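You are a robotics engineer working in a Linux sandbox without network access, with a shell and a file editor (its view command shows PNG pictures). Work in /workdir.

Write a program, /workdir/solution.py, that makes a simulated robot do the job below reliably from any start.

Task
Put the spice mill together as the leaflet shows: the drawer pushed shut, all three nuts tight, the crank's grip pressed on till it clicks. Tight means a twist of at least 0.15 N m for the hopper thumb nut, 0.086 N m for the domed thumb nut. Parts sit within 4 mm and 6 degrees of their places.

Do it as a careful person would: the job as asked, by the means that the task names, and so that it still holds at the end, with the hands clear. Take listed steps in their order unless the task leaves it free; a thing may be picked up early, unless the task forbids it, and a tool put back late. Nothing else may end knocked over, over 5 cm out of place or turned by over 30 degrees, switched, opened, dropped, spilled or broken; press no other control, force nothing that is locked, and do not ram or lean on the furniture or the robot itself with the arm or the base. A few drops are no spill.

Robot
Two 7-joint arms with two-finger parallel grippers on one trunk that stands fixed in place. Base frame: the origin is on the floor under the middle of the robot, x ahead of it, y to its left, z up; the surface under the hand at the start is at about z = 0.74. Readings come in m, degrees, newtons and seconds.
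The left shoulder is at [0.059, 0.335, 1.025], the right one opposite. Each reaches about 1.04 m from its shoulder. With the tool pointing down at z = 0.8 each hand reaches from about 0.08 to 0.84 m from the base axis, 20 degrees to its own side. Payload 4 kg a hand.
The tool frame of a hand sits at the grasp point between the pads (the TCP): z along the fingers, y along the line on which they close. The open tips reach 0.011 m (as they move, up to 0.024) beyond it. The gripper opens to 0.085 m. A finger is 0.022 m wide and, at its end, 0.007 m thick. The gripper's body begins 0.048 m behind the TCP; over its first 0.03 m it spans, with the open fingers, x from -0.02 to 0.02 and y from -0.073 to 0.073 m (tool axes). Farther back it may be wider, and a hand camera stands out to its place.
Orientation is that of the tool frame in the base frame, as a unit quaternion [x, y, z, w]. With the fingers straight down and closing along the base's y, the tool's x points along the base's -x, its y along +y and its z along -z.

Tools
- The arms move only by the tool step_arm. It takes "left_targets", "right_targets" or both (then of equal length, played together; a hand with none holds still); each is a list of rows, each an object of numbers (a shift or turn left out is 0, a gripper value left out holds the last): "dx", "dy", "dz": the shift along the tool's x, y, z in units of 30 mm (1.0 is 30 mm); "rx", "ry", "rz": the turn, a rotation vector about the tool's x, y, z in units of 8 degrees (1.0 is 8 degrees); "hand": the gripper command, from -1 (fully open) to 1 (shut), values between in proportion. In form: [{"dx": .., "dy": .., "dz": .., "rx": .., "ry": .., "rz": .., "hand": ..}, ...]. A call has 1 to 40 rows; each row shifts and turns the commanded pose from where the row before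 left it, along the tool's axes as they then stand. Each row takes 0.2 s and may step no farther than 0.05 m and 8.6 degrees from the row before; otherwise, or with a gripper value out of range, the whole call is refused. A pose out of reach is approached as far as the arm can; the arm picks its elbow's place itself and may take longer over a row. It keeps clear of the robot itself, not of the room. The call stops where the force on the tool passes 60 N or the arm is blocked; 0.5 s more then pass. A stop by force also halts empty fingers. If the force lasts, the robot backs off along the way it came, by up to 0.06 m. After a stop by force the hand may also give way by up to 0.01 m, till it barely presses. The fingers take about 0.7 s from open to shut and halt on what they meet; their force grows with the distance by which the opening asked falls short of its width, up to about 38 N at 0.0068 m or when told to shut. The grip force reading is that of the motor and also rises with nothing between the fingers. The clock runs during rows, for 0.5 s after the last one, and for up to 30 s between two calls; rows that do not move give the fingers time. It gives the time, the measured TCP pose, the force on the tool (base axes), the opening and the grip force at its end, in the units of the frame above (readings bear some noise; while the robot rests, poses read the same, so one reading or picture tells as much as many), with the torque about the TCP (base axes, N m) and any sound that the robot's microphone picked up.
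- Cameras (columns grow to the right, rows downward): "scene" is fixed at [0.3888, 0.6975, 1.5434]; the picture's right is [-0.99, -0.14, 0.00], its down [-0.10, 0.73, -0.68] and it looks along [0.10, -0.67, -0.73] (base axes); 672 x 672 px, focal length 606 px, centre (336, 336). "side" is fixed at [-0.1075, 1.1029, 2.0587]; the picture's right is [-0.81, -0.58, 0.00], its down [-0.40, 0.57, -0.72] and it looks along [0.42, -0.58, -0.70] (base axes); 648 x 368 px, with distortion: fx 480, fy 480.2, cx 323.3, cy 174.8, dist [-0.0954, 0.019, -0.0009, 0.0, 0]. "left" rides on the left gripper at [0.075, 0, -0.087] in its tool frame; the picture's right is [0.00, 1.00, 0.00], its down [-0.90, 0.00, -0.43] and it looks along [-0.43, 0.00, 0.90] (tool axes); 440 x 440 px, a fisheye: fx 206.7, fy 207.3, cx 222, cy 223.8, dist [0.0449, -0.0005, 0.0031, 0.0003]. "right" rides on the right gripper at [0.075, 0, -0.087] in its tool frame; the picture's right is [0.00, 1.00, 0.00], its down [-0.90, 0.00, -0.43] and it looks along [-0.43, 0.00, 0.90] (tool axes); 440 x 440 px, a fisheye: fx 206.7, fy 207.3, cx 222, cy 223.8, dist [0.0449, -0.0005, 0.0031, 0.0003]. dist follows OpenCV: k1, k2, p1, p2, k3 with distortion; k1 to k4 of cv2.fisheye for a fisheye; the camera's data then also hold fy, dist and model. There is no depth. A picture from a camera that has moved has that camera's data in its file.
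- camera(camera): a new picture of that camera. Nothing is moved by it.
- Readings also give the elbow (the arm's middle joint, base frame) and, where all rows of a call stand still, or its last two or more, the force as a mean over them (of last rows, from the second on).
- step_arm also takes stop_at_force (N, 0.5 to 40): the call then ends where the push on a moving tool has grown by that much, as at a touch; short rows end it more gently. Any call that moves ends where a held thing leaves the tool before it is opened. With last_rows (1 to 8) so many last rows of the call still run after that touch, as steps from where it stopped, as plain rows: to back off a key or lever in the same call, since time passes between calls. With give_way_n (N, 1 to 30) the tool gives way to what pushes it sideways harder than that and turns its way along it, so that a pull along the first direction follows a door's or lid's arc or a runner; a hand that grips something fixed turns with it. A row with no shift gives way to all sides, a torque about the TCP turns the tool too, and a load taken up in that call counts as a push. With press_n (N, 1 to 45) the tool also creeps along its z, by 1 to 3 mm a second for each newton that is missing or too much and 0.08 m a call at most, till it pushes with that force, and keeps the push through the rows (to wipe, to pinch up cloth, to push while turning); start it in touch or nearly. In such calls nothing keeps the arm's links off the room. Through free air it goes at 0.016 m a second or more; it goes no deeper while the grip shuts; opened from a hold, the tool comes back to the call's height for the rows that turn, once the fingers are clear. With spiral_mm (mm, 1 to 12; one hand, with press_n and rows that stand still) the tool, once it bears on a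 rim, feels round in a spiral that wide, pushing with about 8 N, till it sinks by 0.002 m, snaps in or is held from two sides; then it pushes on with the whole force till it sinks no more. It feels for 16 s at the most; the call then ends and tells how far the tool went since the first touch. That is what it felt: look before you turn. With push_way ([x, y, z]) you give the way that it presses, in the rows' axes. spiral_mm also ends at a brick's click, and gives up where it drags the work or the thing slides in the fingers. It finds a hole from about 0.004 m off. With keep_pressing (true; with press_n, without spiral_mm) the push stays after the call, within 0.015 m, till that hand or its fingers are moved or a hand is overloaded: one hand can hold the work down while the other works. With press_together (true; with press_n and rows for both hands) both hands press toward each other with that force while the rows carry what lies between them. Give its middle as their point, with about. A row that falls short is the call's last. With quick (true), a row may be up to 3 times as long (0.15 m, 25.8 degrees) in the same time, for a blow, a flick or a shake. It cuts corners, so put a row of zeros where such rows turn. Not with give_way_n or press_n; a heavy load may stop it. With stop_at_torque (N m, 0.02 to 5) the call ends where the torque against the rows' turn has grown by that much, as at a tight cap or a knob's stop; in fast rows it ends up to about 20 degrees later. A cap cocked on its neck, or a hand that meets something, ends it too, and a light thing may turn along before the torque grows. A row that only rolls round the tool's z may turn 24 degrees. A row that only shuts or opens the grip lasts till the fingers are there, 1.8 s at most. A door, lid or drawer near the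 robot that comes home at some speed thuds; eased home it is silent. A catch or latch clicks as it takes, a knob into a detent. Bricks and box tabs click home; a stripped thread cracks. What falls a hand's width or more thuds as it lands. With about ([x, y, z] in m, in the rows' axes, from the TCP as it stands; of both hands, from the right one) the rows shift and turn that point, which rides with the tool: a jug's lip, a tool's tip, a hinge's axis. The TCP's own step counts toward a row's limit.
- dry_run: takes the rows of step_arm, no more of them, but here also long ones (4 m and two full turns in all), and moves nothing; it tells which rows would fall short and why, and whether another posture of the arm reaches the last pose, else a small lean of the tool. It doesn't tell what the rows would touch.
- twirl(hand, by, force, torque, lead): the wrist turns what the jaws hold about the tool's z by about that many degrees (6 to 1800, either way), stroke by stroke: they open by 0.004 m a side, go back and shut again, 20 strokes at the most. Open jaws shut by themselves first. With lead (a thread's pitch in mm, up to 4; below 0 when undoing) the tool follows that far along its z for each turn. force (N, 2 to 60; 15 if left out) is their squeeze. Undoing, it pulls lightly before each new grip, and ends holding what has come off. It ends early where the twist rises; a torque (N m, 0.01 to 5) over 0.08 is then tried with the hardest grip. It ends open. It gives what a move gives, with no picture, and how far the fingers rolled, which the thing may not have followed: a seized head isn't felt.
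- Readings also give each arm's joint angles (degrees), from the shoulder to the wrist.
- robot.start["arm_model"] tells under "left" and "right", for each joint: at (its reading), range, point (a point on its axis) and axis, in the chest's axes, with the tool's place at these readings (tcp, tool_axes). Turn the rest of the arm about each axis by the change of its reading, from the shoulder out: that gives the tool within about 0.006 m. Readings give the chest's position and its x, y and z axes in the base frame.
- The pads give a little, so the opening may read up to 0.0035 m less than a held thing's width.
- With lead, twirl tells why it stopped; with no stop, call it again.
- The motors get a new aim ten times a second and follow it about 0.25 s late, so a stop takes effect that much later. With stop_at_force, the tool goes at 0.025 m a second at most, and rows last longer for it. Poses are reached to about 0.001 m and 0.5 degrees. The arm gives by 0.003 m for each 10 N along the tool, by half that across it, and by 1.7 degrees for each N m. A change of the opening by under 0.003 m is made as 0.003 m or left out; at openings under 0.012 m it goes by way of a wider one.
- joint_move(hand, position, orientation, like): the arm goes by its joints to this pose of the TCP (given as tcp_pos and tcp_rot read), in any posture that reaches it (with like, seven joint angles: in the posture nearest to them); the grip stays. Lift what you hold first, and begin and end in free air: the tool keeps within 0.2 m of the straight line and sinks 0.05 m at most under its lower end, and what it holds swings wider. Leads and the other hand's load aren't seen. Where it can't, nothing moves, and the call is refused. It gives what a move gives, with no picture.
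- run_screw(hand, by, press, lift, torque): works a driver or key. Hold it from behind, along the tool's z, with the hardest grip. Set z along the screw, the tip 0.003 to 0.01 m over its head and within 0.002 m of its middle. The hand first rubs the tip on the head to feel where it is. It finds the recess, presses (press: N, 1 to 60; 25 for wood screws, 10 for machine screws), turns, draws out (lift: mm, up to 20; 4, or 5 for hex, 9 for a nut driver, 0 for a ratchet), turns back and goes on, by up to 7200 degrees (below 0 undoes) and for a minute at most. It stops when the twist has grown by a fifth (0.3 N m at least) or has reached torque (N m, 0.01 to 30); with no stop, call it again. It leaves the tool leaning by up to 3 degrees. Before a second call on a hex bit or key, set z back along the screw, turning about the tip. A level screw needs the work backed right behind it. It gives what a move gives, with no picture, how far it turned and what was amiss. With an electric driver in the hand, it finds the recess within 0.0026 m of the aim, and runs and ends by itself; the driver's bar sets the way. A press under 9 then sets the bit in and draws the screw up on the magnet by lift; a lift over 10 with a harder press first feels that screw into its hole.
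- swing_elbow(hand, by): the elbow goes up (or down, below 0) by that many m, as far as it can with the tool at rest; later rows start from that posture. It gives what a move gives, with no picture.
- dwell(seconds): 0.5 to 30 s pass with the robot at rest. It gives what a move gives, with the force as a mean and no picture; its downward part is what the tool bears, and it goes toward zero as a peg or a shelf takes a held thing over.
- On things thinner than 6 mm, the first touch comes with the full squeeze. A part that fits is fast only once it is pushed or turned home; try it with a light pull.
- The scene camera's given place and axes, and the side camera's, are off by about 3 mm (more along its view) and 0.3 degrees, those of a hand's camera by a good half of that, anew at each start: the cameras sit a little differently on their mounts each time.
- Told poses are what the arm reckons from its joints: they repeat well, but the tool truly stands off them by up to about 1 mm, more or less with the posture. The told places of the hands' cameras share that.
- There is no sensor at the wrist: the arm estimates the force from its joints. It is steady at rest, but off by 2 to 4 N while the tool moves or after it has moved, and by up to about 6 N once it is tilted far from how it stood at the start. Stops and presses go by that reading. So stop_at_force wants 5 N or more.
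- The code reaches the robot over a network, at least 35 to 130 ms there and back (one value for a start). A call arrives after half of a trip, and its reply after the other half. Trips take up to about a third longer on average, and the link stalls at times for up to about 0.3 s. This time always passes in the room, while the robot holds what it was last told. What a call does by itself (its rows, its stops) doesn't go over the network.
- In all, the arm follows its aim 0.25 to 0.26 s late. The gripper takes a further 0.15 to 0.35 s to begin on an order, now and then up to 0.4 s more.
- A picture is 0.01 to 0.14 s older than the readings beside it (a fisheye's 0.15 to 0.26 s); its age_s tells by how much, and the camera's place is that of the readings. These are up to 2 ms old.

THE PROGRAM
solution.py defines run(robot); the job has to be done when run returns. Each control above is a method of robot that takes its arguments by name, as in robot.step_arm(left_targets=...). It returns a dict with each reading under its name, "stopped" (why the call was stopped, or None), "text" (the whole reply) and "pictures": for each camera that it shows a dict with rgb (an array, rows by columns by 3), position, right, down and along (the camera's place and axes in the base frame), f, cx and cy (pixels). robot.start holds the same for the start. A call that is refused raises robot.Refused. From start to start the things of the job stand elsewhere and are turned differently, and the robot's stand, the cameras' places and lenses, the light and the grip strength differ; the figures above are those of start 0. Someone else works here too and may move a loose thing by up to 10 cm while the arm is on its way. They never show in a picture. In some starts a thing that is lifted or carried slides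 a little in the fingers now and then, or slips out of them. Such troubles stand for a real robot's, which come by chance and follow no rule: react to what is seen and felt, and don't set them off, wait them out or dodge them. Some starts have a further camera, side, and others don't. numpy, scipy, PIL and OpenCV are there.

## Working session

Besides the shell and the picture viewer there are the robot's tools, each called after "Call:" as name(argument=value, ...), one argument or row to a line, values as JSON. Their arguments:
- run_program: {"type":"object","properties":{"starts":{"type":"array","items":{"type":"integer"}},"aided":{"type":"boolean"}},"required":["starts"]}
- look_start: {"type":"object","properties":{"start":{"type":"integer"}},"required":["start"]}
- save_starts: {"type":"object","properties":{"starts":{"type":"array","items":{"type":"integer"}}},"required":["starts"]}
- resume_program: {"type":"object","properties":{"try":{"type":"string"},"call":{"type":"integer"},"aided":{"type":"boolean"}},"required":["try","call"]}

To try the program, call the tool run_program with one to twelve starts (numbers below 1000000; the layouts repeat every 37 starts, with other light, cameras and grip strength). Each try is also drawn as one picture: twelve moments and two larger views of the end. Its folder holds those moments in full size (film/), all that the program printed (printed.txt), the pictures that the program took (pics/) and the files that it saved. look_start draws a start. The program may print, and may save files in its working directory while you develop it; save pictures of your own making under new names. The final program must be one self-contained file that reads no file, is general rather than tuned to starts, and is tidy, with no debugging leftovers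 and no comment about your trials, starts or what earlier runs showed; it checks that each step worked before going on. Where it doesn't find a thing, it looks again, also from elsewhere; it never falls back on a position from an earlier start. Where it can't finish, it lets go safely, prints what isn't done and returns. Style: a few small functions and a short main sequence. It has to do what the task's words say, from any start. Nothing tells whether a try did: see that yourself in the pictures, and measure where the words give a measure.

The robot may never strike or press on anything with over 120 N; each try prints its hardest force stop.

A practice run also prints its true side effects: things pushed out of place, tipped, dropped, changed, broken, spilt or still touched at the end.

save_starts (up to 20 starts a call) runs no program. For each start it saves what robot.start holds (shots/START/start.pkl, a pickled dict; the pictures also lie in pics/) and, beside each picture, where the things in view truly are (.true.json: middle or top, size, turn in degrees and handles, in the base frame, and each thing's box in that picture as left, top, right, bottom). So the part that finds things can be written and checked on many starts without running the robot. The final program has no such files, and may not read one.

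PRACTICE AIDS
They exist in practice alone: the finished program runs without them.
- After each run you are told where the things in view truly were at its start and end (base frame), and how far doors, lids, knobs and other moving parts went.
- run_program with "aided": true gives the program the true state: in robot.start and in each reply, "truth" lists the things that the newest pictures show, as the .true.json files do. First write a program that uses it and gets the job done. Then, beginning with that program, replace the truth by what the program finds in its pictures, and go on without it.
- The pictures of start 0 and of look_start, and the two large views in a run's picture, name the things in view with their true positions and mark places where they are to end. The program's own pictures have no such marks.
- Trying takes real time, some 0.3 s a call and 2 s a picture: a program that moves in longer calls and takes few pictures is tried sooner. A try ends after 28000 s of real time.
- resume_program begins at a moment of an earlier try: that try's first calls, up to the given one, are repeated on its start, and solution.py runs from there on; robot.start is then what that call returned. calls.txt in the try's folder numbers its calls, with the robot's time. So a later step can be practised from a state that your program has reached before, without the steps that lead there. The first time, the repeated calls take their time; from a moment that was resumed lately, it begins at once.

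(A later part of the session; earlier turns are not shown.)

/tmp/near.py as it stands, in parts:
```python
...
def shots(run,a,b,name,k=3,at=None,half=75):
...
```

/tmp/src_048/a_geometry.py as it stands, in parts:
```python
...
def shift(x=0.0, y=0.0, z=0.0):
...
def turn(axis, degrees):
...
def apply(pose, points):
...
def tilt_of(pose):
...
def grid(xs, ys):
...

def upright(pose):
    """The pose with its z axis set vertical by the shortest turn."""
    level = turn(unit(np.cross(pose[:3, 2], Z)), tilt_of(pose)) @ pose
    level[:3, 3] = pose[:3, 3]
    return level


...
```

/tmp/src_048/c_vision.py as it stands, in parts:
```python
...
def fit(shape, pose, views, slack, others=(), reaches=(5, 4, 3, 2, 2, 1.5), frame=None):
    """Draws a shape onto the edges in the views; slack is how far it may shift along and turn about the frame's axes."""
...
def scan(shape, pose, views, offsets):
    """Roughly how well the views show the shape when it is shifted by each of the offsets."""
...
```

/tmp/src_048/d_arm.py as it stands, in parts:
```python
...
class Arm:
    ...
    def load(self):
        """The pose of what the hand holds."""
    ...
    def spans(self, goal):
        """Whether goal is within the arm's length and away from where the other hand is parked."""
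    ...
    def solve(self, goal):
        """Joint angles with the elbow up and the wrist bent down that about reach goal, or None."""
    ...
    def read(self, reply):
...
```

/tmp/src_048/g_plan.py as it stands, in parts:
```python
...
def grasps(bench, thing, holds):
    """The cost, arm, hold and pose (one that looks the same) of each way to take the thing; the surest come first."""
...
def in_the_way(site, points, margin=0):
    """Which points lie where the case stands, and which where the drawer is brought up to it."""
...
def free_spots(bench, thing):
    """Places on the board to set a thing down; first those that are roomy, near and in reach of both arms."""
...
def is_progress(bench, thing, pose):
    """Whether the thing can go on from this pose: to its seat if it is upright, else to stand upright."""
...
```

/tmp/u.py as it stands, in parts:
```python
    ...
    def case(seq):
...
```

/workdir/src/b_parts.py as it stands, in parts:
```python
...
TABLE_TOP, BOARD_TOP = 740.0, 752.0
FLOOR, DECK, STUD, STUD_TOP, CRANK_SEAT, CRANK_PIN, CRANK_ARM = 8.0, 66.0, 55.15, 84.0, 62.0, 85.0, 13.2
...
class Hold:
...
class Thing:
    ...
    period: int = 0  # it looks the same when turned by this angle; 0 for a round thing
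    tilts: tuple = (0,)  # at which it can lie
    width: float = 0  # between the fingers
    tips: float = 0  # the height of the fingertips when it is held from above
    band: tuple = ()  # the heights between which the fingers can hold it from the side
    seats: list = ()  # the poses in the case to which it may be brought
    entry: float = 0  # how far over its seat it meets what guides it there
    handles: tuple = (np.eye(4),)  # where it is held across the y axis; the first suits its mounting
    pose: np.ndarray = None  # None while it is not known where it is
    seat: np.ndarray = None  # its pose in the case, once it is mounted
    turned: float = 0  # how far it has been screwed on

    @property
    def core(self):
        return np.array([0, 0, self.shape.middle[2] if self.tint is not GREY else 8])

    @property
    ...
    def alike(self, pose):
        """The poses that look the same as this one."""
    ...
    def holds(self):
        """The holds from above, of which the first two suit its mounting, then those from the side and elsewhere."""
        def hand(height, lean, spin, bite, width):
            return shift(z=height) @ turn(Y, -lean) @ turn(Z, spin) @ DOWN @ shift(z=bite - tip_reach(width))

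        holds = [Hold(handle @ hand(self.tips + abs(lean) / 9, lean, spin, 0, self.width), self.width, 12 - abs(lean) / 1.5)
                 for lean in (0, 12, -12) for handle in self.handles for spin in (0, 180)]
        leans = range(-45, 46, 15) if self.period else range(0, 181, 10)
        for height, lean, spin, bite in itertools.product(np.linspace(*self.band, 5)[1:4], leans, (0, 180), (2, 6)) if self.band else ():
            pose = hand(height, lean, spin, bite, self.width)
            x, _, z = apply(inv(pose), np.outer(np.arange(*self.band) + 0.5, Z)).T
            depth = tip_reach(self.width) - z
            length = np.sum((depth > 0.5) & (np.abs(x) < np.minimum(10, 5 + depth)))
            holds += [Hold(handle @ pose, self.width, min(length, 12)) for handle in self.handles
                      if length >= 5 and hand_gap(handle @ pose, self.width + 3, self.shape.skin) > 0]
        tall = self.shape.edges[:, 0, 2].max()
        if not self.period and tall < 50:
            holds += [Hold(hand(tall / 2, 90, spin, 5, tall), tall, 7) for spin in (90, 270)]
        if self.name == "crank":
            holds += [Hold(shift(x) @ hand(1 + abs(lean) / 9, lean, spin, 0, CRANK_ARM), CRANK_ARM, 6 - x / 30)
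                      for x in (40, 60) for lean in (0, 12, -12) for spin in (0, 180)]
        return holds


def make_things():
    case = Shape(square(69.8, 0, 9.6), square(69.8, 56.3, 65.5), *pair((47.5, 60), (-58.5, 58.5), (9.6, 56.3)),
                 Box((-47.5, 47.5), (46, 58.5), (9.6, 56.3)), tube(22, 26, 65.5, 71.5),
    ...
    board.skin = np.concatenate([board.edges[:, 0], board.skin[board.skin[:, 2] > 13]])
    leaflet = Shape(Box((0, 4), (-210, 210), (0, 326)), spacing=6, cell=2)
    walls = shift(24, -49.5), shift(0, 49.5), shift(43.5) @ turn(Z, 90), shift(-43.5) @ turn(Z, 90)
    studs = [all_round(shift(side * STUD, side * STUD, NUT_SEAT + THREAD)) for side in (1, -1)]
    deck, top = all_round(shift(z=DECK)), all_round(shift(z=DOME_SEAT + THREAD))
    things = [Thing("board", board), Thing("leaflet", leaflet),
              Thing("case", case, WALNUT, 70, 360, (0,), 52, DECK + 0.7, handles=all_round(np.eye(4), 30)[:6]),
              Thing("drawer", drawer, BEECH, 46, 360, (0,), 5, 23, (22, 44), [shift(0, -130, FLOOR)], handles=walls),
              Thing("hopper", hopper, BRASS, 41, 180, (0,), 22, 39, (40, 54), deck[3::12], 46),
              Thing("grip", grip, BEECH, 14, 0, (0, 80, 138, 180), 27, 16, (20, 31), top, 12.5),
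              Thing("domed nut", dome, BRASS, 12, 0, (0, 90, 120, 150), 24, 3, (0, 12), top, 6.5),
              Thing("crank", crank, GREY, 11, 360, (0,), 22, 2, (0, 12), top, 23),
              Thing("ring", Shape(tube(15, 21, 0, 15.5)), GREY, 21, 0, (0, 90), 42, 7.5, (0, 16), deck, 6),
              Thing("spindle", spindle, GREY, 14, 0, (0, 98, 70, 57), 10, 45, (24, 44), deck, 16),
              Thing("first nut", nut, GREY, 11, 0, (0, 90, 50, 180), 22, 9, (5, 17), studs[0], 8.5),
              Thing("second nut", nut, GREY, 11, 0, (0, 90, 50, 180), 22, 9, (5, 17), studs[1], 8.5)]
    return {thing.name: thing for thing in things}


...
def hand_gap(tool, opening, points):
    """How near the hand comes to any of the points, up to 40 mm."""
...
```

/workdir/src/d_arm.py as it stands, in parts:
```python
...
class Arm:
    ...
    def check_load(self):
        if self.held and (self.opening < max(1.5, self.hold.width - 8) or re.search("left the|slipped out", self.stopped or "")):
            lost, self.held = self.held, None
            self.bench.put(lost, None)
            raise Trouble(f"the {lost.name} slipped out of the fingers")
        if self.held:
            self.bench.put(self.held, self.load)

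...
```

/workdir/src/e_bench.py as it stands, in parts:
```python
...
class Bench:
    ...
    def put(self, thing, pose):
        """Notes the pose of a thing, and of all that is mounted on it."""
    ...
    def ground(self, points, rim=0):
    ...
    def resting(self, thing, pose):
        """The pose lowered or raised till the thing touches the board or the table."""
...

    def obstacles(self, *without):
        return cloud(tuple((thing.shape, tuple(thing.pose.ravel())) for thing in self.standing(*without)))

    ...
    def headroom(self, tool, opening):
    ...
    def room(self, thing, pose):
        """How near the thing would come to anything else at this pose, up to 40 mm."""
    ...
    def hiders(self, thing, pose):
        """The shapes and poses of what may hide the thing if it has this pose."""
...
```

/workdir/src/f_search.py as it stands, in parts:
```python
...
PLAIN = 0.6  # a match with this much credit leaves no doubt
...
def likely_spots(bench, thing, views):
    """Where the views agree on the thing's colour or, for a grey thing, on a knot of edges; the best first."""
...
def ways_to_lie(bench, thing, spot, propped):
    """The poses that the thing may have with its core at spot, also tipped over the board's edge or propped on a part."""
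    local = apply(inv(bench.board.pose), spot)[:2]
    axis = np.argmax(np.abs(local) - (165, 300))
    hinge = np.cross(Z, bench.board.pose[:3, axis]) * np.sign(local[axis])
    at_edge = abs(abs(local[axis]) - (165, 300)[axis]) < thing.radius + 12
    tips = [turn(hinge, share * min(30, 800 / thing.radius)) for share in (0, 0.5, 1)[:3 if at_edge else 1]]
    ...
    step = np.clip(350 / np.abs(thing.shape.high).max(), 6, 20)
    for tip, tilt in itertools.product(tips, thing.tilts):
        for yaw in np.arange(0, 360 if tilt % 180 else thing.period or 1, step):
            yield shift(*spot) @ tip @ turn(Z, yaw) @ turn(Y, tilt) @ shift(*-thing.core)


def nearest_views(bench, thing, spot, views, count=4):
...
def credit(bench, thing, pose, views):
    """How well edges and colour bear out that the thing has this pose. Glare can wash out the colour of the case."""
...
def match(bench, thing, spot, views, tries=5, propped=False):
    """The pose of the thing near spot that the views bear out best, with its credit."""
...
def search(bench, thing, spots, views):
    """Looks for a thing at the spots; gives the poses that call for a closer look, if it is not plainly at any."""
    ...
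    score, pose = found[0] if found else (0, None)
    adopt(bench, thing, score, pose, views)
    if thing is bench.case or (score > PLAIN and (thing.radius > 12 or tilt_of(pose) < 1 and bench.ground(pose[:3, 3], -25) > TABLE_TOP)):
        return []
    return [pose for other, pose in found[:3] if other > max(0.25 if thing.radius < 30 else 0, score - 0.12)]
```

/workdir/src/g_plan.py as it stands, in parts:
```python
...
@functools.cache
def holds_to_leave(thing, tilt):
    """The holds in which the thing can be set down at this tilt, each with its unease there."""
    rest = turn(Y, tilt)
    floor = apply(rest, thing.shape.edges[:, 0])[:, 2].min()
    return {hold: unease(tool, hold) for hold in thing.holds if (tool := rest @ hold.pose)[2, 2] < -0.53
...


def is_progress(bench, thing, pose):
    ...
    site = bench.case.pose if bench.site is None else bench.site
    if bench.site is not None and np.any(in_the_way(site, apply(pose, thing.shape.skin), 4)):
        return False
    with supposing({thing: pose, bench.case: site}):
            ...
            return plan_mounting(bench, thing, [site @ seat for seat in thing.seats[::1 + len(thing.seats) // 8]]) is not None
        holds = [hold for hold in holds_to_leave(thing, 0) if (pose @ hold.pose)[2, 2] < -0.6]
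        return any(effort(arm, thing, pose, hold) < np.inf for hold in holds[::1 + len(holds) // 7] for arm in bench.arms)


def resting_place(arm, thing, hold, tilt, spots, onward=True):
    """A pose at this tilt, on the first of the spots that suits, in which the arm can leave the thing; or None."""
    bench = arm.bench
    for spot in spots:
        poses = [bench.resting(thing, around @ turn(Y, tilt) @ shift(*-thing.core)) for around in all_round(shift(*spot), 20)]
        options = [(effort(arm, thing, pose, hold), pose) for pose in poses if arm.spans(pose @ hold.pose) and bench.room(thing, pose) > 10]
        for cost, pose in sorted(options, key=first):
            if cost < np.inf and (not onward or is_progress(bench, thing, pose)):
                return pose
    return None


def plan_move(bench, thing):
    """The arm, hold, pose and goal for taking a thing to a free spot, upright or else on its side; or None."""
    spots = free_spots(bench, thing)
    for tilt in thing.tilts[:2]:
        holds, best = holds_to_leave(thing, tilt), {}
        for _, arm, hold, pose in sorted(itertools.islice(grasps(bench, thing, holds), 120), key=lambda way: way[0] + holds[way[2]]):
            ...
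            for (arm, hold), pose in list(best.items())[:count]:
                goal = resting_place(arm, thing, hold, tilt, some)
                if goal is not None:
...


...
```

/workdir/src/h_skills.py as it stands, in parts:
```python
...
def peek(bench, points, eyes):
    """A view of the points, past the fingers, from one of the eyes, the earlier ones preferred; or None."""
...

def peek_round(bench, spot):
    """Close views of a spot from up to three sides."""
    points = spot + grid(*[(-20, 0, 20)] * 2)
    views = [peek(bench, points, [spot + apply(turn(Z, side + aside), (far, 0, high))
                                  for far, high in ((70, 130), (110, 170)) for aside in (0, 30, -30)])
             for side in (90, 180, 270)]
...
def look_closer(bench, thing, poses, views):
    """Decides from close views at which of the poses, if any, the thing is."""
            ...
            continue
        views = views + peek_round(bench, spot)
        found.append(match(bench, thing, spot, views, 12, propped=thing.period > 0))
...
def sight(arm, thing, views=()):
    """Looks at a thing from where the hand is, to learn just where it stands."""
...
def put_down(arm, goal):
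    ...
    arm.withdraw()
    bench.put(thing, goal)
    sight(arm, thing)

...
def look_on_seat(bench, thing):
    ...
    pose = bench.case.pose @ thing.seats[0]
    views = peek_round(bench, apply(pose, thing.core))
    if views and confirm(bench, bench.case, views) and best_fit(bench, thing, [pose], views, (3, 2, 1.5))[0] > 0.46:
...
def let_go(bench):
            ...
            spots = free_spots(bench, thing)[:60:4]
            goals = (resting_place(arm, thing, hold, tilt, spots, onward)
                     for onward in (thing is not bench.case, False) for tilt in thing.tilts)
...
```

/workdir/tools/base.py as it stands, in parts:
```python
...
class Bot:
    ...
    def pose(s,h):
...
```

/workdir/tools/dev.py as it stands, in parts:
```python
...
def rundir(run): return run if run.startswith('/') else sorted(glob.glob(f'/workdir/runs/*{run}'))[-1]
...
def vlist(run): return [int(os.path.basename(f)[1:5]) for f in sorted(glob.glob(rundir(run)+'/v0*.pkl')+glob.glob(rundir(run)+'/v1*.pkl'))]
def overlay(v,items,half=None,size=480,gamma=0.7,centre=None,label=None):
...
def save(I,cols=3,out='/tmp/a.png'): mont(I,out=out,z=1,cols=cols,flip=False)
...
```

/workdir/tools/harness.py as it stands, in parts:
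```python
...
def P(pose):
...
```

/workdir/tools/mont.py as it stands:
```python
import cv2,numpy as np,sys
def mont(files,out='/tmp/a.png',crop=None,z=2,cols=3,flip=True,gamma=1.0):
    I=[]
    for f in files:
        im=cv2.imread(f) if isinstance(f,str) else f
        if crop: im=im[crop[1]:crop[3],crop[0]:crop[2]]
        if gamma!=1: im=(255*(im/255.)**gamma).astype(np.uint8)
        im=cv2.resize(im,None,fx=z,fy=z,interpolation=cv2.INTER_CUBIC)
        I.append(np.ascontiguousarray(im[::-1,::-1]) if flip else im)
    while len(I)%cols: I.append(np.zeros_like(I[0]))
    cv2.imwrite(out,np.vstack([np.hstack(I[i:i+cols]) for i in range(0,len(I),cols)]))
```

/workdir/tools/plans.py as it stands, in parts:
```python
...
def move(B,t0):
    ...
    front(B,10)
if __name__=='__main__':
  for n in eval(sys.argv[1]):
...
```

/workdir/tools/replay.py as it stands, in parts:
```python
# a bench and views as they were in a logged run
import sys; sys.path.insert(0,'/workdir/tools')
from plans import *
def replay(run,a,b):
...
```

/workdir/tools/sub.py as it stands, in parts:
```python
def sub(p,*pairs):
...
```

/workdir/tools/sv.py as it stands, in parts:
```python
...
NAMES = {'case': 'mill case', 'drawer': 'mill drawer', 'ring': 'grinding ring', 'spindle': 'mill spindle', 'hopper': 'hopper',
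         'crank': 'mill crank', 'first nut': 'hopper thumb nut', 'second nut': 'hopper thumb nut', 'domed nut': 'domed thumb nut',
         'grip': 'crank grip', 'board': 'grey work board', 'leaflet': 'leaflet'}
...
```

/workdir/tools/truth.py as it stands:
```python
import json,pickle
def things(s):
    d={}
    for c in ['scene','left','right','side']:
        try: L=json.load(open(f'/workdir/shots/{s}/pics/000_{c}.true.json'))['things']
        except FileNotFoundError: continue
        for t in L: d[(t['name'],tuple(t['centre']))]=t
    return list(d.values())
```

View /tmp/a.png

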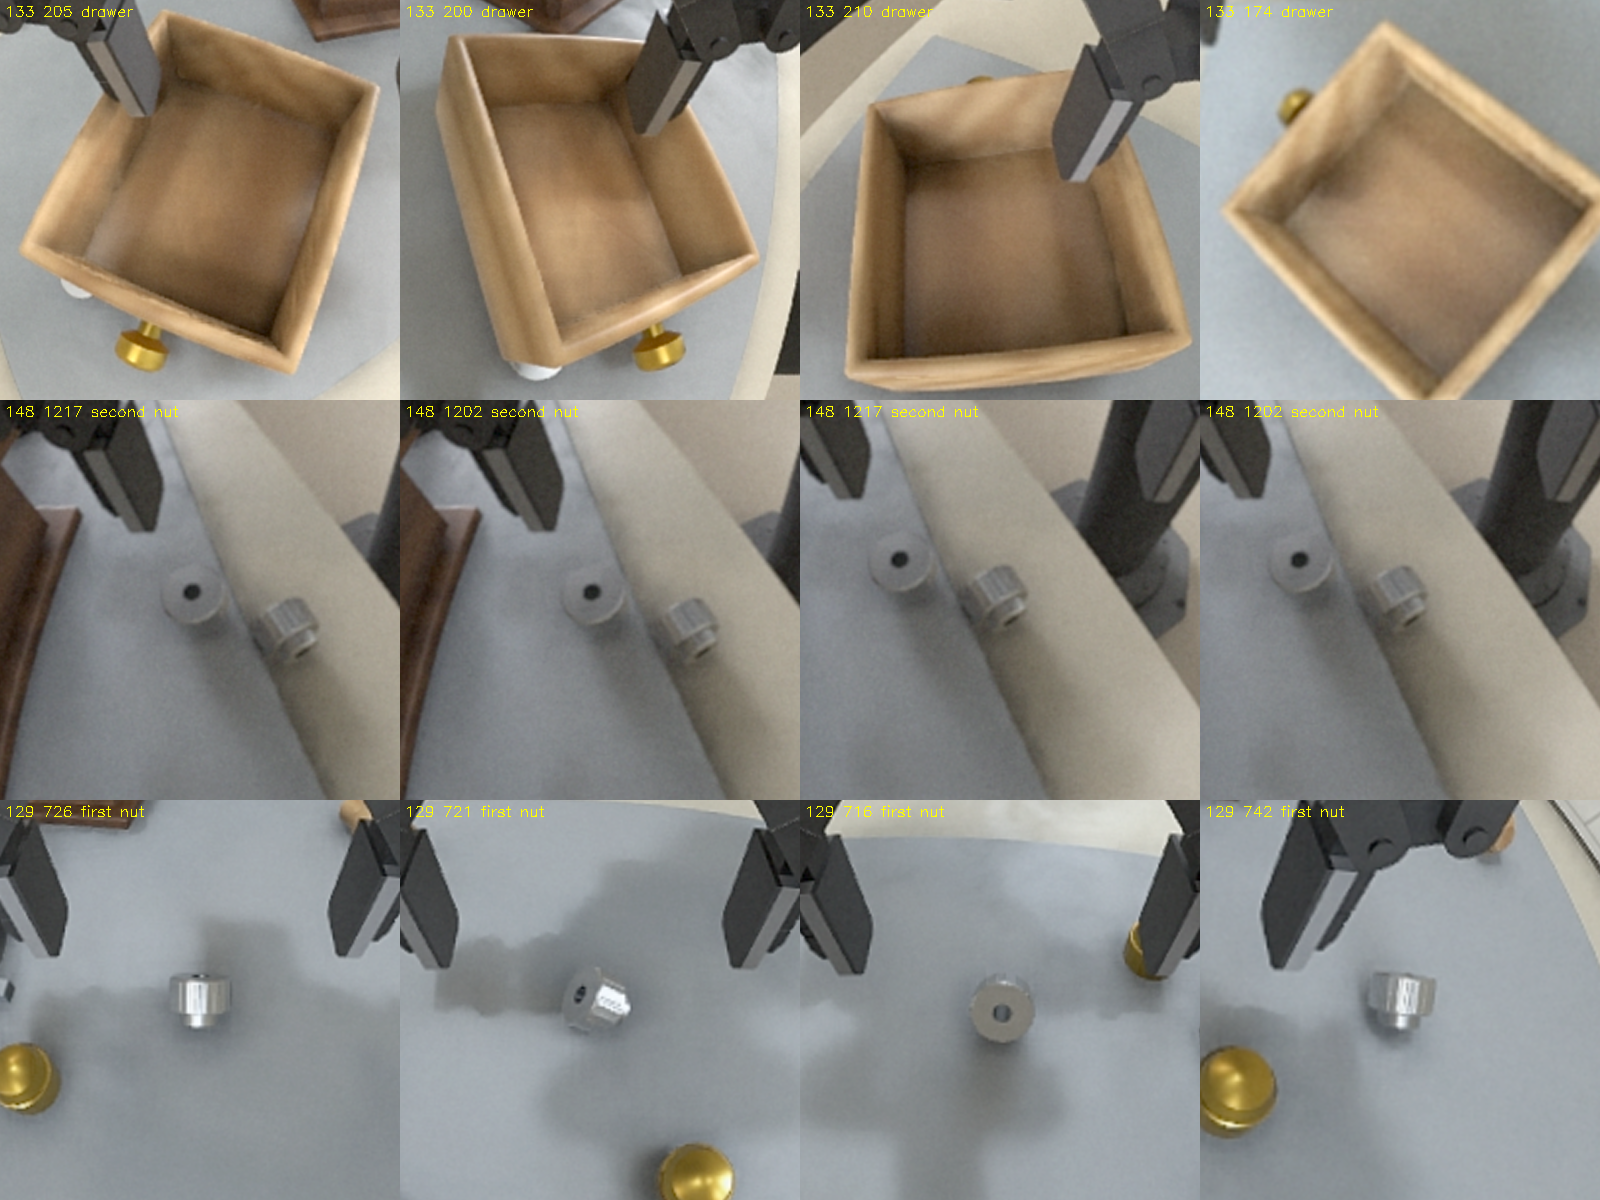

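```bash
cd /workdir && export OMP_NUM_THREADS=1 && cat > tools/lost.py <<'E'
# search for lost things in logged views: run, first view, last view of the tour, last close view, names
import sys; sys.path.insert(0,'/workdir/tools')
from replay import *
from sv import NAMES
def truth_of(V,name,pose):
    c=[t for v in V for t in v.d['truth'] or [] if t['name']==NAMES[name]]
    if not c: return '?'
    T=make_things.cache if hasattr(make_things,'cache') else None
    if pose is not None: c.sort(key=lambda t: np.linalg.norm(np.array(t['centre'])*1000-pose[:3,3]))
    t=c[0]; return f"true {np.array(t['centre'])*1000} tilt {t.get('tilt')} yaw {t.get('yaw')}"
def lost(run,a,b,c,*names,hide=()):
    B,V=replay(run,a,c); T=[v for v in V if v.n<=b]
    for n in names+hide: B.things[n].pose=None; B.things[n].seat=None
    G=look_closer.__globals__; G['peek_round']=lambda bench,spot:[v for v in V if v.n>b and np.linalg.norm(v.eye-spot)<230]
    doubts={}
    for n in names:
        t=B.things[n]; c0=time.process_time(); doubts[t]=search(B,t,likely_spots(B,t,T),T)
        print(run,n,'search',P(t.pose),len(doubts[t]),'%.0fs'%(time.process_time()-c0))
    for t,poses in doubts.items():
        c0=time.process_time()
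        if poses: look_closer(B,t,poses,T)
        if t.pose is not None: print('   closer',t.name,P(t.pose),'mid',apply(t.pose,t.shape.middle),'%.2f'%credit(B,t,t.pose,nearest_views(B,t,apply(t.pose,t.core),V)),truth_of(V,t.name,t.pose),'%.0fs'%(time.process_time()-c0),flush=True)
        else: print('   NOT FOUND',t.name,truth_of(V,t.name,None),flush=True)
    return B,V
if __name__=='__main__':
    for a in sys.argv[1:]: eval(f'lost({a})')
E
(python3 tools/lost.py "'048_start148',1154,1197,1227,'first nut','second nut'" "'048_start129',668,711,742,'second nut'" > /tmp/o1 2>&1 &) ; python3 tools/lost.py "'048_start133',152,195,244,'drawer',hide=('first nut','second nut')"; sleep 15; cat /tmp/o1
```

```text
048_start133 drawer search None 3 7s
   NOT FOUND drawer true [415. 162. 789.] tilt 16 yaw -132.0
048_start148 first nut search [405.39 164.74 752.  ] yaw 0.0 tilt 0.0 2 9s
048_start148 second nut search [374.38 189.57 746.8 ] yaw -4.8 tilt 60.7 to 2 3 6s
   closer first nut [407.56 167.61 752.  ] yaw 0.0 tilt 0.0 mid [407.74 167.79 760.69] 0.46 true [406. 167. 760.] tilt 0 yaw -137.0 3s
   closer second nut [382.5  199.32 749.43] yaw -7.9 tilt 87.6 to -89 mid [382.89 190.64 749.66] 0.51 true [382. 191. 751.] tilt 90 yaw 2.0 3s
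048_start129 second nut search [ 445.54 -239.19  757.87] yaw 94.9 tilt 51.4 to 92 1 6s
   closer second nut [ 445.17 -239.81  757.14] yaw 91.3 tilt 51.4 to 89 mid [ 445.07 -232.91  762.42] 0.53 true [ 446. -234.  763.] tilt 50 yaw -17.0 2s
```

```bash
cd /workdir && export OMP_NUM_THREADS=1 && cat > /tmp/t1.py <<'E'
import sys; sys.path.insert(0,'/workdir/tools')
from replay import *
B,V=replay('048_start133',152,244)
for n in ('drawer','first nut','second nut'): B.things[n].pose=None
d=B.things['drawer']; T=[v for v in V if v.n<=195]
sp=likely_spots(B,d,T); print(sp)
s,p=match(B,d,sp[0],T); print(s,P(p)); spot=apply(p,d.core); print(spot)
W=nearest_views(B,d,spot,V); print([v.n for v in W])
s,p=match(B,d,spot,V,12,True); print(s,P(p),apply(p,d.shape.middle))
res=[]
for tilt,to,yaw in itertools.product((16,),range(0,360,30),(-132,)):
    pose=shift(415,162,789)@turn((-np.sin(np.radians(to)),np.cos(np.radians(to)),0),tilt)@turn(Z,yaw)@shift(*-d.shape.middle)
    for k in range(2): pose=fit(d.shape,pose,W,[4,4,4,4,4,5],B.hiders(d,pose),(6,5,4,3,2,1.5))
    res.append((credit(B,d,pose,W),pose))
res.sort(key=first,reverse=True)
for s,q in res[:3]: print(s,P(q),apply(q,d.shape.middle),'afloat',(q-B.resting(d,q))[2,3])
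q=res[0][1]; print('scan true',scan(d.shape,q,W[:3],np.zeros((1,3))),'scan found',scan(d.shape,p,W[:3],np.zeros((1,3))))
save([overlay(v,[(d.shape,x)],size=400) for x in (p,q) for v in W],cols=4)
E
python3 /tmp/t1.py
```

```text
[[ 420.25  159.15  774.08]
 [ 687.34 -502.55  762.08]
 [ 479.51 -511.    762.08]
 [ 245.91 -476.45  762.08]]
0.31997625401268665 [418.88 151.95 752.  ] yaw -134.6 tilt 0.0
[418.88 151.95 774.08]
[200, 210, 205, 174]
0.2526299404734985 [419.16 145.26 752.  ] yaw 123.4 tilt 0.0 [426.16 150.32 774.07]
0.3971857987983105 [425.75 157.58 766.85] yaw -132.4 tilt 14.6 to -152 [414.35 160.65 787.4 ] afloat -0.32662527200659497
0.3961689749496805 [425.74 157.56 766.83] yaw -132.4 tilt 14.6 to -152 [414.34 160.64 787.38] afloat -0.3330184485098471
0.3704918703100597 [425.43 157.9  766.13] yaw -132.5 tilt 14.5 to -150 [414.17 160.76 786.8 ] afloat -0.5331298251758199
scan true [0.36] scan found [0.31]
```

View /tmp/a.png

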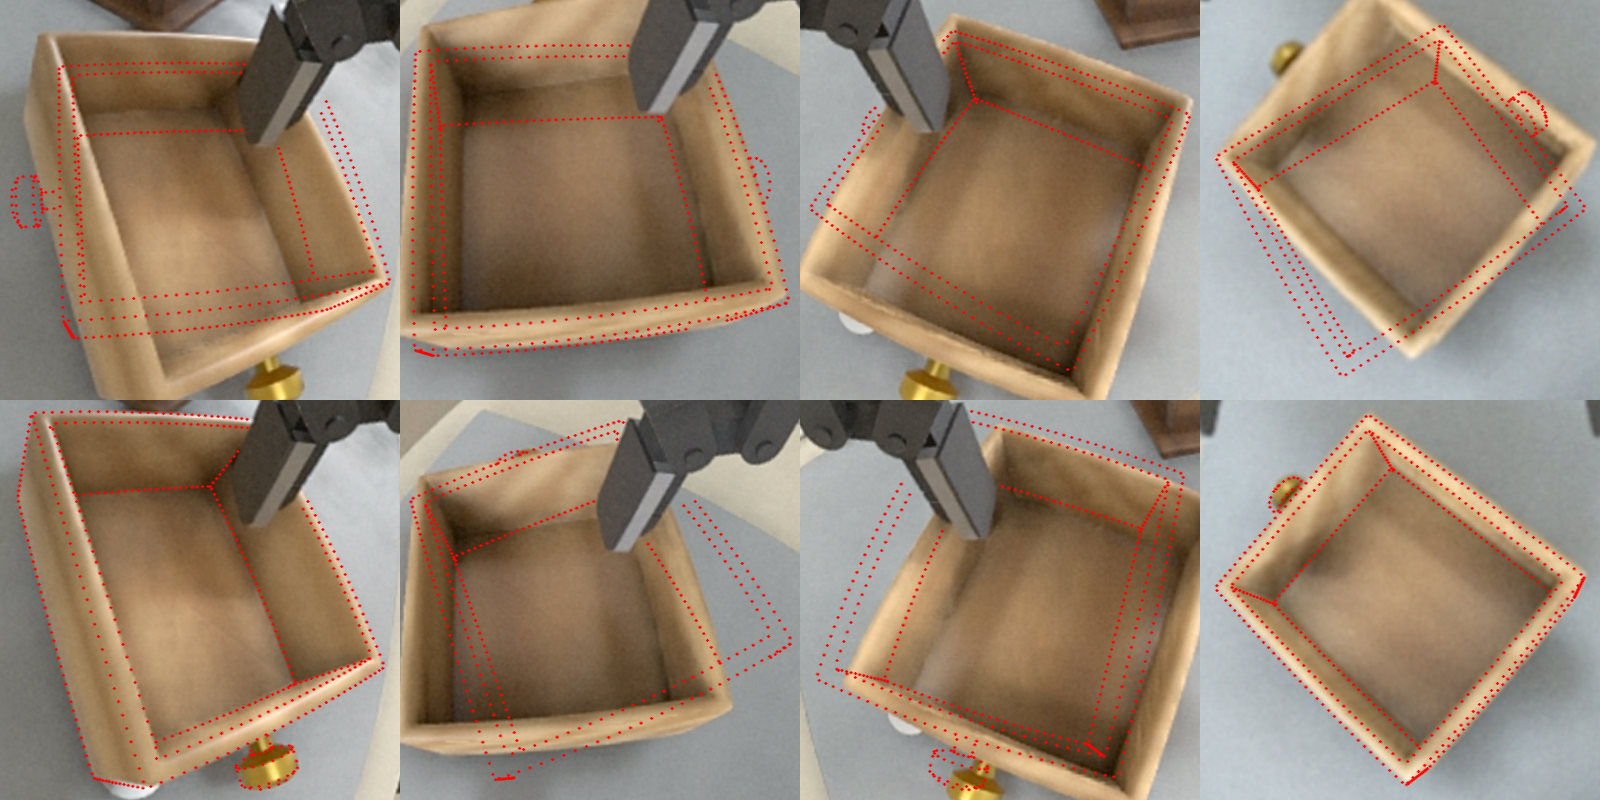

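```bash
cd /workdir && export OMP_NUM_THREADS=1 && cat > /tmp/t2.py <<'E'
import sys; sys.path.insert(0,'/workdir/tools')
from dev import *
run='048_start133'
for n in vlist(run):
    if 150<=n<=620:
        d=pickle.load(open(f'{rundir(run)}/v{n:04d}.pkl','rb'))
        t=[t for t in d['truth'] or [] if t['name']=='mill drawer']
        if t: print(n,d['hand'][0],d['tool'][:3,3].round(),round(180-tilt_of(d['tool'])),t[0]['centre'],t[0].get('tilt'),t[0]['yaw'])
E
python3 /tmp/t2.py | awk '{k=$0; sub(/.*\] [0-9]+ \[/,"",k); if (k!=p) print; p=k}' | head -40; /tmp/C 048_start133 196 211 | cut -c1-200
```

```text
162 l [415. 352. 905.] 0 [0.415, 0.162, 0.789] 16 -132.0
205 r [415. 115. 819.] 1 [0.402, 0.155, 0.787] 10 -139.0
210 r [381. 147. 817.] 0 [0.407, 0.157, 0.786] 15 -149.0
196 372.8 step_arm right: 1} p=[ 431.8 -212.2  904.5] w=85.1 F=[1.8, 2.5, 0.7]   
197 dry 'every row is in reach'
198 377.6 step_arm right: 20} p=[455.9 156.8 817.4] w=85.1 F=[0.8, 2.4, 1.3]   
199 378.4 joint_move hand': 'right'} p=[456.1 156.5 817.1] w=85.1 F=[0.7, 2.2, 1.0]   
201 379.9 step_arm right: 1} p=[456.1 156.5 817.2] w=85.1 F=[0.7, 2.2, 1.0]   
202 dry 'every row is in reach'
203 381.8 step_arm right: 6} p=[414.9 115.1 818.8] w=85.1 F=[-0.5, 2.6, 5.6]   
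204 382.6 joint_move hand': 'right'} p=[414.8 115.  818.7] w=85.1 F=[-0.7, 2.7, 5.4]   
206 384.0 step_arm right: 1} p=[414.8 115.  818.7] w=85.1 F=[-0.7, 2.6, 5.3]   
207 dry 'every row is in reach'
208 391.2 step_arm right: 31} p=[381.  146.6 816.3] w=85.1 F=[-0.9, 1.0, 0.5]   
209 392.1 joint_move hand': 'right'} p=[381.  147.  816.6] w=85.1 F=[-0.8, 1.7, 1.2]   
211 409.6 step_arm right: 1} p=[381.  147.  816.6] w=85.1 F=[-1.0, 1.4, 1.5]   
```

```bash
cd /workdir && export OMP_NUM_THREADS=1 && PYTHONPATH=tools python3 - <<'E'
from sub import sub
sub('src/a_geometry.py',('''def upright(pose):''','''def lying(tilt, spin=0):
    """The orientation of a thing that is spun about its own axis and then tilted."""
    return turn(Y, tilt) @ turn(Z, spin)


def upright(pose):'''))
sub('src/b_parts.py',
('''    pose: np.ndarray = None  # None while''','''    falls: tuple = ()  # further tilts and spins at which it can lie after a fall
    topples: tuple = ()  # tilts and spins from which it topples onto its foot
    fallen: bool = False
    pose: np.ndarray = None  # None while'''),
('''                      for x in (40, 60) for lean in (0, 12, -12) for spin in (0, 180)]
''','''                      for x in (40, 60) for lean in (0, 12, -12) for spin in (0, 180)]
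            holds += [Hold(shift(45) @ hand(3, -123, spin, 4, CRANK_ARM), CRANK_ARM, 6) for spin in (0, 180)]
            holds += [Hold(shift(z=5.9) @ turn(X, side) @ hand(3, 0, spin, 0, 11.8), 11.8, 12) for side in (90, -90) for spin in (0, 180)]
        if self.name == "hopper":
            holds += [Hold(turn(Z, 90) @ hand(20, 55, spin, 7, 74.5), 74.5, 4) for spin in (0, 180)]
'''),
('''(40, 54), deck[3::12], 46),''','''(40, 54), deck[3::12], 46,
                    falls=((78, 90), (78, 72), (78, 108))),'''),
('''22, 2, (0, 12), top, 23),''','''22, 2, (0, 12), top, 23,
                    falls=((90, 90), (90, -90), (185, 0)), topples=((52, 90), (52, -90), (67, 180))),'''))
sub('src/d_arm.py',('''            lost, self.held = self.held, None
''','''            lost, self.held = self.held, None
            lost.fallen = True
'''))
sub('src/e_bench.py',('''    def obstacles(self, *without):''','''    def settled(self, thing, pose):
        """How a thing comes to stand when it is let go at this pose."""
        return self.resting(thing, upright(pose)) if thing.topples else pose

    def obstacles(self, *without):'''))
sub('src/f_search.py',
('''    for tip, tilt in itertools.product(tips, thing.tilts):
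        for yaw in np.arange(0, 360 if tilt % 180 else thing.period or 1, step):
            yield shift(*spot) @ tip @ turn(Z, yaw) @ turn(Y, tilt) @ shift(*-thing.core)''',
'''    falls = [(tips[0], *fall) for fall in thing.falls if thing.fallen]
    for tip, tilt, spin in [*itertools.product(tips, thing.tilts, [0]), *falls]:
        for yaw in np.arange(0, 360 if tilt % 180 else thing.period or 1, step):
            yield shift(*spot) @ tip @ turn(Z, yaw) @ lying(tilt, spin) @ shift(*-thing.core)'''),
('''    if thing is bench.case or (score > PLAIN and (thing.radius > 12 or tilt_of(pose) < 1 and bench.ground(pose[:3, 3], -25) > TABLE_TOP)):
        return []''','''    plain = score > PLAIN and (thing.radius > 12 or tilt_of(pose) < 1 and bench.ground(pose[:3, 3], -25) > TABLE_TOP)
    if thing is bench.case or (plain and not thing.fallen):
        return []'''))
sub('src/g_plan.py',
('''def holds_to_leave(thing, tilt):
    """The holds in which the thing can be set down at this tilt, each with its unease there."""
    rest = turn(Y, tilt)
''','''def holds_to_leave(thing, tilt=0, spin=0):
    """The holds in which the thing can be set down at this tilt and spin, each with its unease there."""
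    rest = lying(tilt, spin)
'''),
('''    if bench.site is not None and np.any(in_the_way(site, apply(pose, thing.shape.skin), 4)):
''','''    if bench.room(thing, pose) <= 10 or (bench.site is not None and np.any(in_the_way(site, apply(pose, thing.shape.skin), 4))):
'''),
('holds_to_leave(thing, 0) if','holds_to_leave(thing) if'),
('''def resting_place(arm, thing, hold, tilt, spots, onward=True):
    """A pose at this tilt, on''','''def resting_place(arm, thing, hold, rest, spots, onward=True):
    """A pose with the orientation rest, on'''),
('around @ turn(Y, tilt) @ shift','around @ rest @ shift'),
('is_progress(bench, thing, pose)):\n                return pose','is_progress(bench, thing, bench.settled(thing, pose))):\n                return pose'),
('''to a free spot, upright or else on its side; or None."""
    spots = free_spots(bench, thing)
    for tilt in thing.tilts[:2]:
        holds, best = holds_to_leave(thing, tilt), {}''','''to a free spot, upright or else part of the way up; or None."""
    spots = free_spots(bench, thing)
    for rest in [*zip(thing.tilts[:2]), *(thing.topples if tilt_of(thing.pose) > 45 else ())]:
        holds, best = holds_to_leave(thing, *rest), {}'''),
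('resting_place(arm, thing, hold, tilt, some)','resting_place(arm, thing, hold, lying(*rest), some)'))
sub('src/h_skills.py',
('''def peek_round(bench, spot):
    """Close views of a spot from up to three sides."""
    points = spot + grid(*[(-20, 0, 20)] * 2)
    views = [peek(bench, points, [spot + apply(turn(Z, side + aside), (far, 0, high))
                                  for far, high in ((70, 130), (110, 170)) for aside in (0, 30, -30)])''',
'''def peek_round(bench, thing, spot):
    """Close views of a spot from up to three sides, from high enough to clear the thing however it lies."""
    points = spot + grid(*[(-20, 0, 20)] * 2)
    views = [peek(bench, points, [spot + apply(turn(Z, side + aside), (far, 0, high + 1.5 * thing.radius))
                                  for far, high in ((70, 115), (110, 155)) for aside in (0, 30, -30)])'''),
('views + peek_round(bench, spot)','views + peek_round(bench, thing, spot)'),
('peek_round(bench, apply(pose, thing.core))','peek_round(bench, thing, apply(pose, thing.core))'),
('''    bench.put(thing, goal)
    sight(arm, thing)''','''    bench.put(thing, bench.settled(thing, goal))
    sight(arm, thing)'''),
('resting_place(arm, thing, hold, tilt, spots, onward)','resting_place(arm, thing, hold, lying(tilt), spots, onward)'))
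sub('tools/lost.py',("lambda bench,spot:","lambda bench,thing,spot:"),("B.things[n].seat=None","B.things[n].seat=None; B.things[n].fallen=True"),('<230','<260'))
E
for r in "048_start159 835 1000" "048_start129 1060 1160" "048_start146 480 620" "048_start150 500 640" "048_start143 400 900"; do /tmp/L $r | grep -E "DROP (crank|hopper)|search (crank|hopper)|closer (crank|hopper)" | cut -c1-130 | head -4; done; grep -n "peek_round\|resting_place\|holds_to_leave" tools/*.py exp/*.py | cut -c1-140
```

```text
[840 1379s] DROP crank 9 of 20 sole 874 mill 96 [621.2  22.6 873.9]
[884 1430s] search crank [850.1 308.2 740. ] yaw -85.9 tilt 0.0 0.41 err [215.3 328.1 -13.2] tilt 90 dyaw 8.1 [array([850.1, 308.2
[937 1541s] closer crank None 0.30 
[996 1628s] search crank [849.5 307.3 740. ] yaw -85.1 tilt 0.0 0.40 err [215.3 327.3 -13.2] tilt 90 dyaw 8.9 [array([849.5, 307.3
[1065 1693s] DROP crank 2 of 15 sole 845 mill 66 [ 354.  -105.9  845. ]
[1105 1736s] search crank [ 396.  -147.5  752. ] yaw 141.9 tilt 0.0 0.51 err [-7.3 60.3  3.8] tilt 175 dyaw -90.1 [array([ 396. , 
[1151 1836s] closer crank [ 395.3 -149.3  753.7] yaw -128.3 tilt 8.8 to 52 0.60 err [ 0.5  1.  11.9] tilt 175 dyaw -0.3
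[486 772s] DROP hopper 5 of 19 sole 836 mill 116 [ 469.  -121.1  836.3]
[530 817s] search hopper None 0.21  [array([ 454.1, -162.3,  752. ])]
[545 842s] closer hopper None 0.13 
[604 925s] search hopper None 0.23  [array([ 430.7, -171.3,  760. ])]
[507 880s] DROP hopper 12 of 18 sole 916 mill 19 [559.4 114.6 916.6]
[551 932s] search hopper None 0.21  [array([651.7,  49.7, 752. ])]
[570 973s] closer hopper None 0.14 
[625 1056s] search hopper None 0.21  [array([650.2,  48.9, 752. ])]
[435 728s] search hopper None 0.18  [array([ 613.7, -167.6,  752. ])]
[451 771s] closer hopper None 0.13 
[546 929s] search hopper None 0.18  [array([ 636.8, -162.8,  752. ])]
[561 960s] closer hopper None 0.13 
tools/lost.py:14:    G=look_closer.__globals__; G['peek_round']=lambda bench,thing,spot:[v for v in V if v.n>b and np.linalg.norm(v.eye-spot
```

```bash
cd /workdir && export OMP_NUM_THREADS=1 && cat >> tools/lost.py <<'E'
E
python3 - <<'E'
import re
s=open('/workdir/tools/lost.py').read()
s=s.replace("    return B,V\n","""    t=B.things[names[0]]
    if t.pose is not None and t.period:
        for k in range(3):
            try: move(B,t)
            except Trouble as e: print('  ',e); break
            B.put(t,B.settled(t,t.pose))
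            if tilt_of(t.pose)<1: break
    return B,V
""")
open('/workdir/tools/lost.py','w').write(s)
E
(python3 tools/lost.py "'048_start159',841,884,937,'crank'" "'048_start129',1066,1105,1151,'crank'" "'048_start133',152,195,201,'drawer',hide=('first nut','second nut')" > /tmp/o1 2>&1 &) ; python3 tools/lost.py "'048_start146',487,530,545,'hopper'" "'048_start150',508,551,570,'hopper'" "'048_start143',392,435,451,'hopper'"; sleep 45; cat /tmp/o1
```

```text
048_start146 hopper search [ 481.16 -159.36  783.27] yaw -70.6 tilt 78.2 to -158 1 5s
   NOT FOUND hopper true [ 457. -169.  788.] tilt 78 yaw -71.0
048_start150 hopper search [625.81  61.41 782.75] yaw 63.3 tilt 78.6 to -30 1 9s
   closer hopper [625.77  60.69 782.09] yaw 63.0 tilt 78.5 to -30 mid [648.96  47.56 787.85] 0.62 true [649.  48. 788.] tilt 78 yaw 63.0 12s
  move hopper r tilt 78->0 lean 27/55 w74 l4 to [557. -90.] 0s
048_start143 hopper search None 1 11s
   NOT FOUND hopper true [ 622. -169.  793.] tilt 91 yaw -154.0
048_start159 crank search [650.78 -19.66 762.97] yaw -94.4 tilt 92.4 to 176 1 14s
   closer crank [650.87 -21.04 762.72] yaw -94.0 tilt 91.1 to 176 mid [638.12 -62.43 761.9 ] 0.71 true [638. -62. 763.] tilt 90 yaw -94.0 11s
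  move crank r tilt 91->52 lean 2/38 w12 l12 to [ 491. -134.] 1s
048_start129 crank search [ 396.29 -147.56  765.27] yaw -128.3 tilt 175.1 to -135 1 13s
   closer crank [ 396.4  -148.29  765.47] yaw -128.5 tilt 175.0 to -129 mid [ 369.57 -181.75  759.36] 0.81 true [ 370. -182.  758.] tilt 175 yaw -128.0 10s
   no way crank
048_start133 drawer search None 3 5s
   closer drawer [426.81 158.06 769.02] yaw -132.4 tilt 16.1 to -153 mid [414.9  160.99 789.3 ] 0.57 true [415. 162. 789.] tilt 16 yaw -132.0 37s
   no way drawer
```

```bash
cd /workdir && export OMP_NUM_THREADS=1 && cat > /tmp/t3.py <<'E'
import sys; sys.path.insert(0,'/workdir/tools')
from replay import *
def why(B,t,holds):
    for pose in t.alike(t.pose):
      for h in holds:
        tool=pose@h.pose
        if tool[2,2]<-0.3:
            pts=B.obstacles(t,B.board).data
            print(' lean %.0f y %.2f'%(180-tilt_of(tool),tool[2,1]),'head %.1f %.1f'%(B.headroom(tool,h.width),B.headroom(tool,h.width+14)),'gap %.0f'%hand_gap(tool,h.width+14,pts),[(a.spans(tool),None if a.solve(tool) is None else a.solve(tool).round()) for a in B.arms])
B,V=replay('048_start129',1066,1105); t=B.things['crank']; t.seat=None; t.pose=shift(396.4,-148.3,765.5)@turn(Z,-128.5+180)@turn(Y,185)
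print(P(t.pose),P(B.case.pose),len(holds_to_leave(t,67,180))); why(B,t,holds_to_leave(t,67,180))
B,V=replay('048_start133',152,195); t=B.things['drawer']
for n in ('first nut','second nut'): B.things[n].pose=None
a=np.radians(-153); t.pose=shift(426.8,158,769)@turn((-np.sin(a),np.cos(a),0),16.1)@turn(Z,-132.4)
print(len(holds_to_leave(t)),len(list(grasps(B,t,holds_to_leave(t)))),len(free_spots(B,t)),P(B.case.pose),P(B.site))
for _,arm,hold,pose in list(grasps(B,t,holds_to_leave(t)))[:3]:
    print([resting_place(arm,t,hold,np.eye(4),[s],o) is not None for s in free_spots(B,t)[:6] for o in (False,True)])
print(free_spots(B,t)[:6])
I=[]
for run,a,b in (('048_start146',531,545),('048_start143',436,451)):
    import importlib; sys.path.insert(0,'/tmp'); from near import shots
    I+=shots(run,a,b,'hopper',4,half=110)[:3]+shots(run,a-45,a,'hopper',1,half=110)
    for n in vlist(run):
        if a-45<=n<=b:
            d=pickle.load(open(f'{rundir(run)}/v{n:04d}.pkl','rb')); x=[x for x in d['truth'] or [] if x['name']=='hopper']
            if x and n>a-20: print(n,x[0]['centre'],x[0]['tilt'],x[0]['yaw'])
save(I,cols=4)
E
python3 /tmp/t3.py
```

```text
[ 396.4 -148.3  765.5] yaw -128.5 tilt 175.0 to -128 [353.58 -39.63 752.01] yaw 167.6 tilt 0.0 37
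 lean 52 y 0.00 head -1.3 -1.3 gap 6 [(np.False_, None), (np.False_, None)]
 lean 52 y -0.00 head 5.5 5.8 gap 6 [(np.False_, None), (np.False_, None)]
336 429 0 [527.08 -29.27 752.  ] yaw 166.3 tilt 0.0 [527.08 -29.27 752.  ] yaw 166.3 tilt 0.0
[]
[]
[]
[]
518 [0.457, -0.169, 0.788] 78 -71.0
522 [0.457, -0.169, 0.788] 78 -71.0
526 [0.457, -0.169, 0.788] 78 -71.0
530 [0.457, -0.169, 0.788] 78 -71.0
535 [0.457, -0.169, 0.788] 78 -71.0
540 [0.457, -0.169, 0.788] 78 -71.0
545 [0.437, -0.172, 0.788] 78 -134.0
423 [0.622, -0.169, 0.793] 91 -154.0
427 [0.622, -0.169, 0.793] 91 -154.0
431 [0.622, -0.169, 0.793] 91 -154.0
435 [0.622, -0.169, 0.793] 91 -154.0
440 [0.622, -0.169, 0.793] 91 -154.0
445 [0.622, -0.169, 0.793] 91 -154.0
451 [0.617, -0.169, 0.793] 90 -165.0
```

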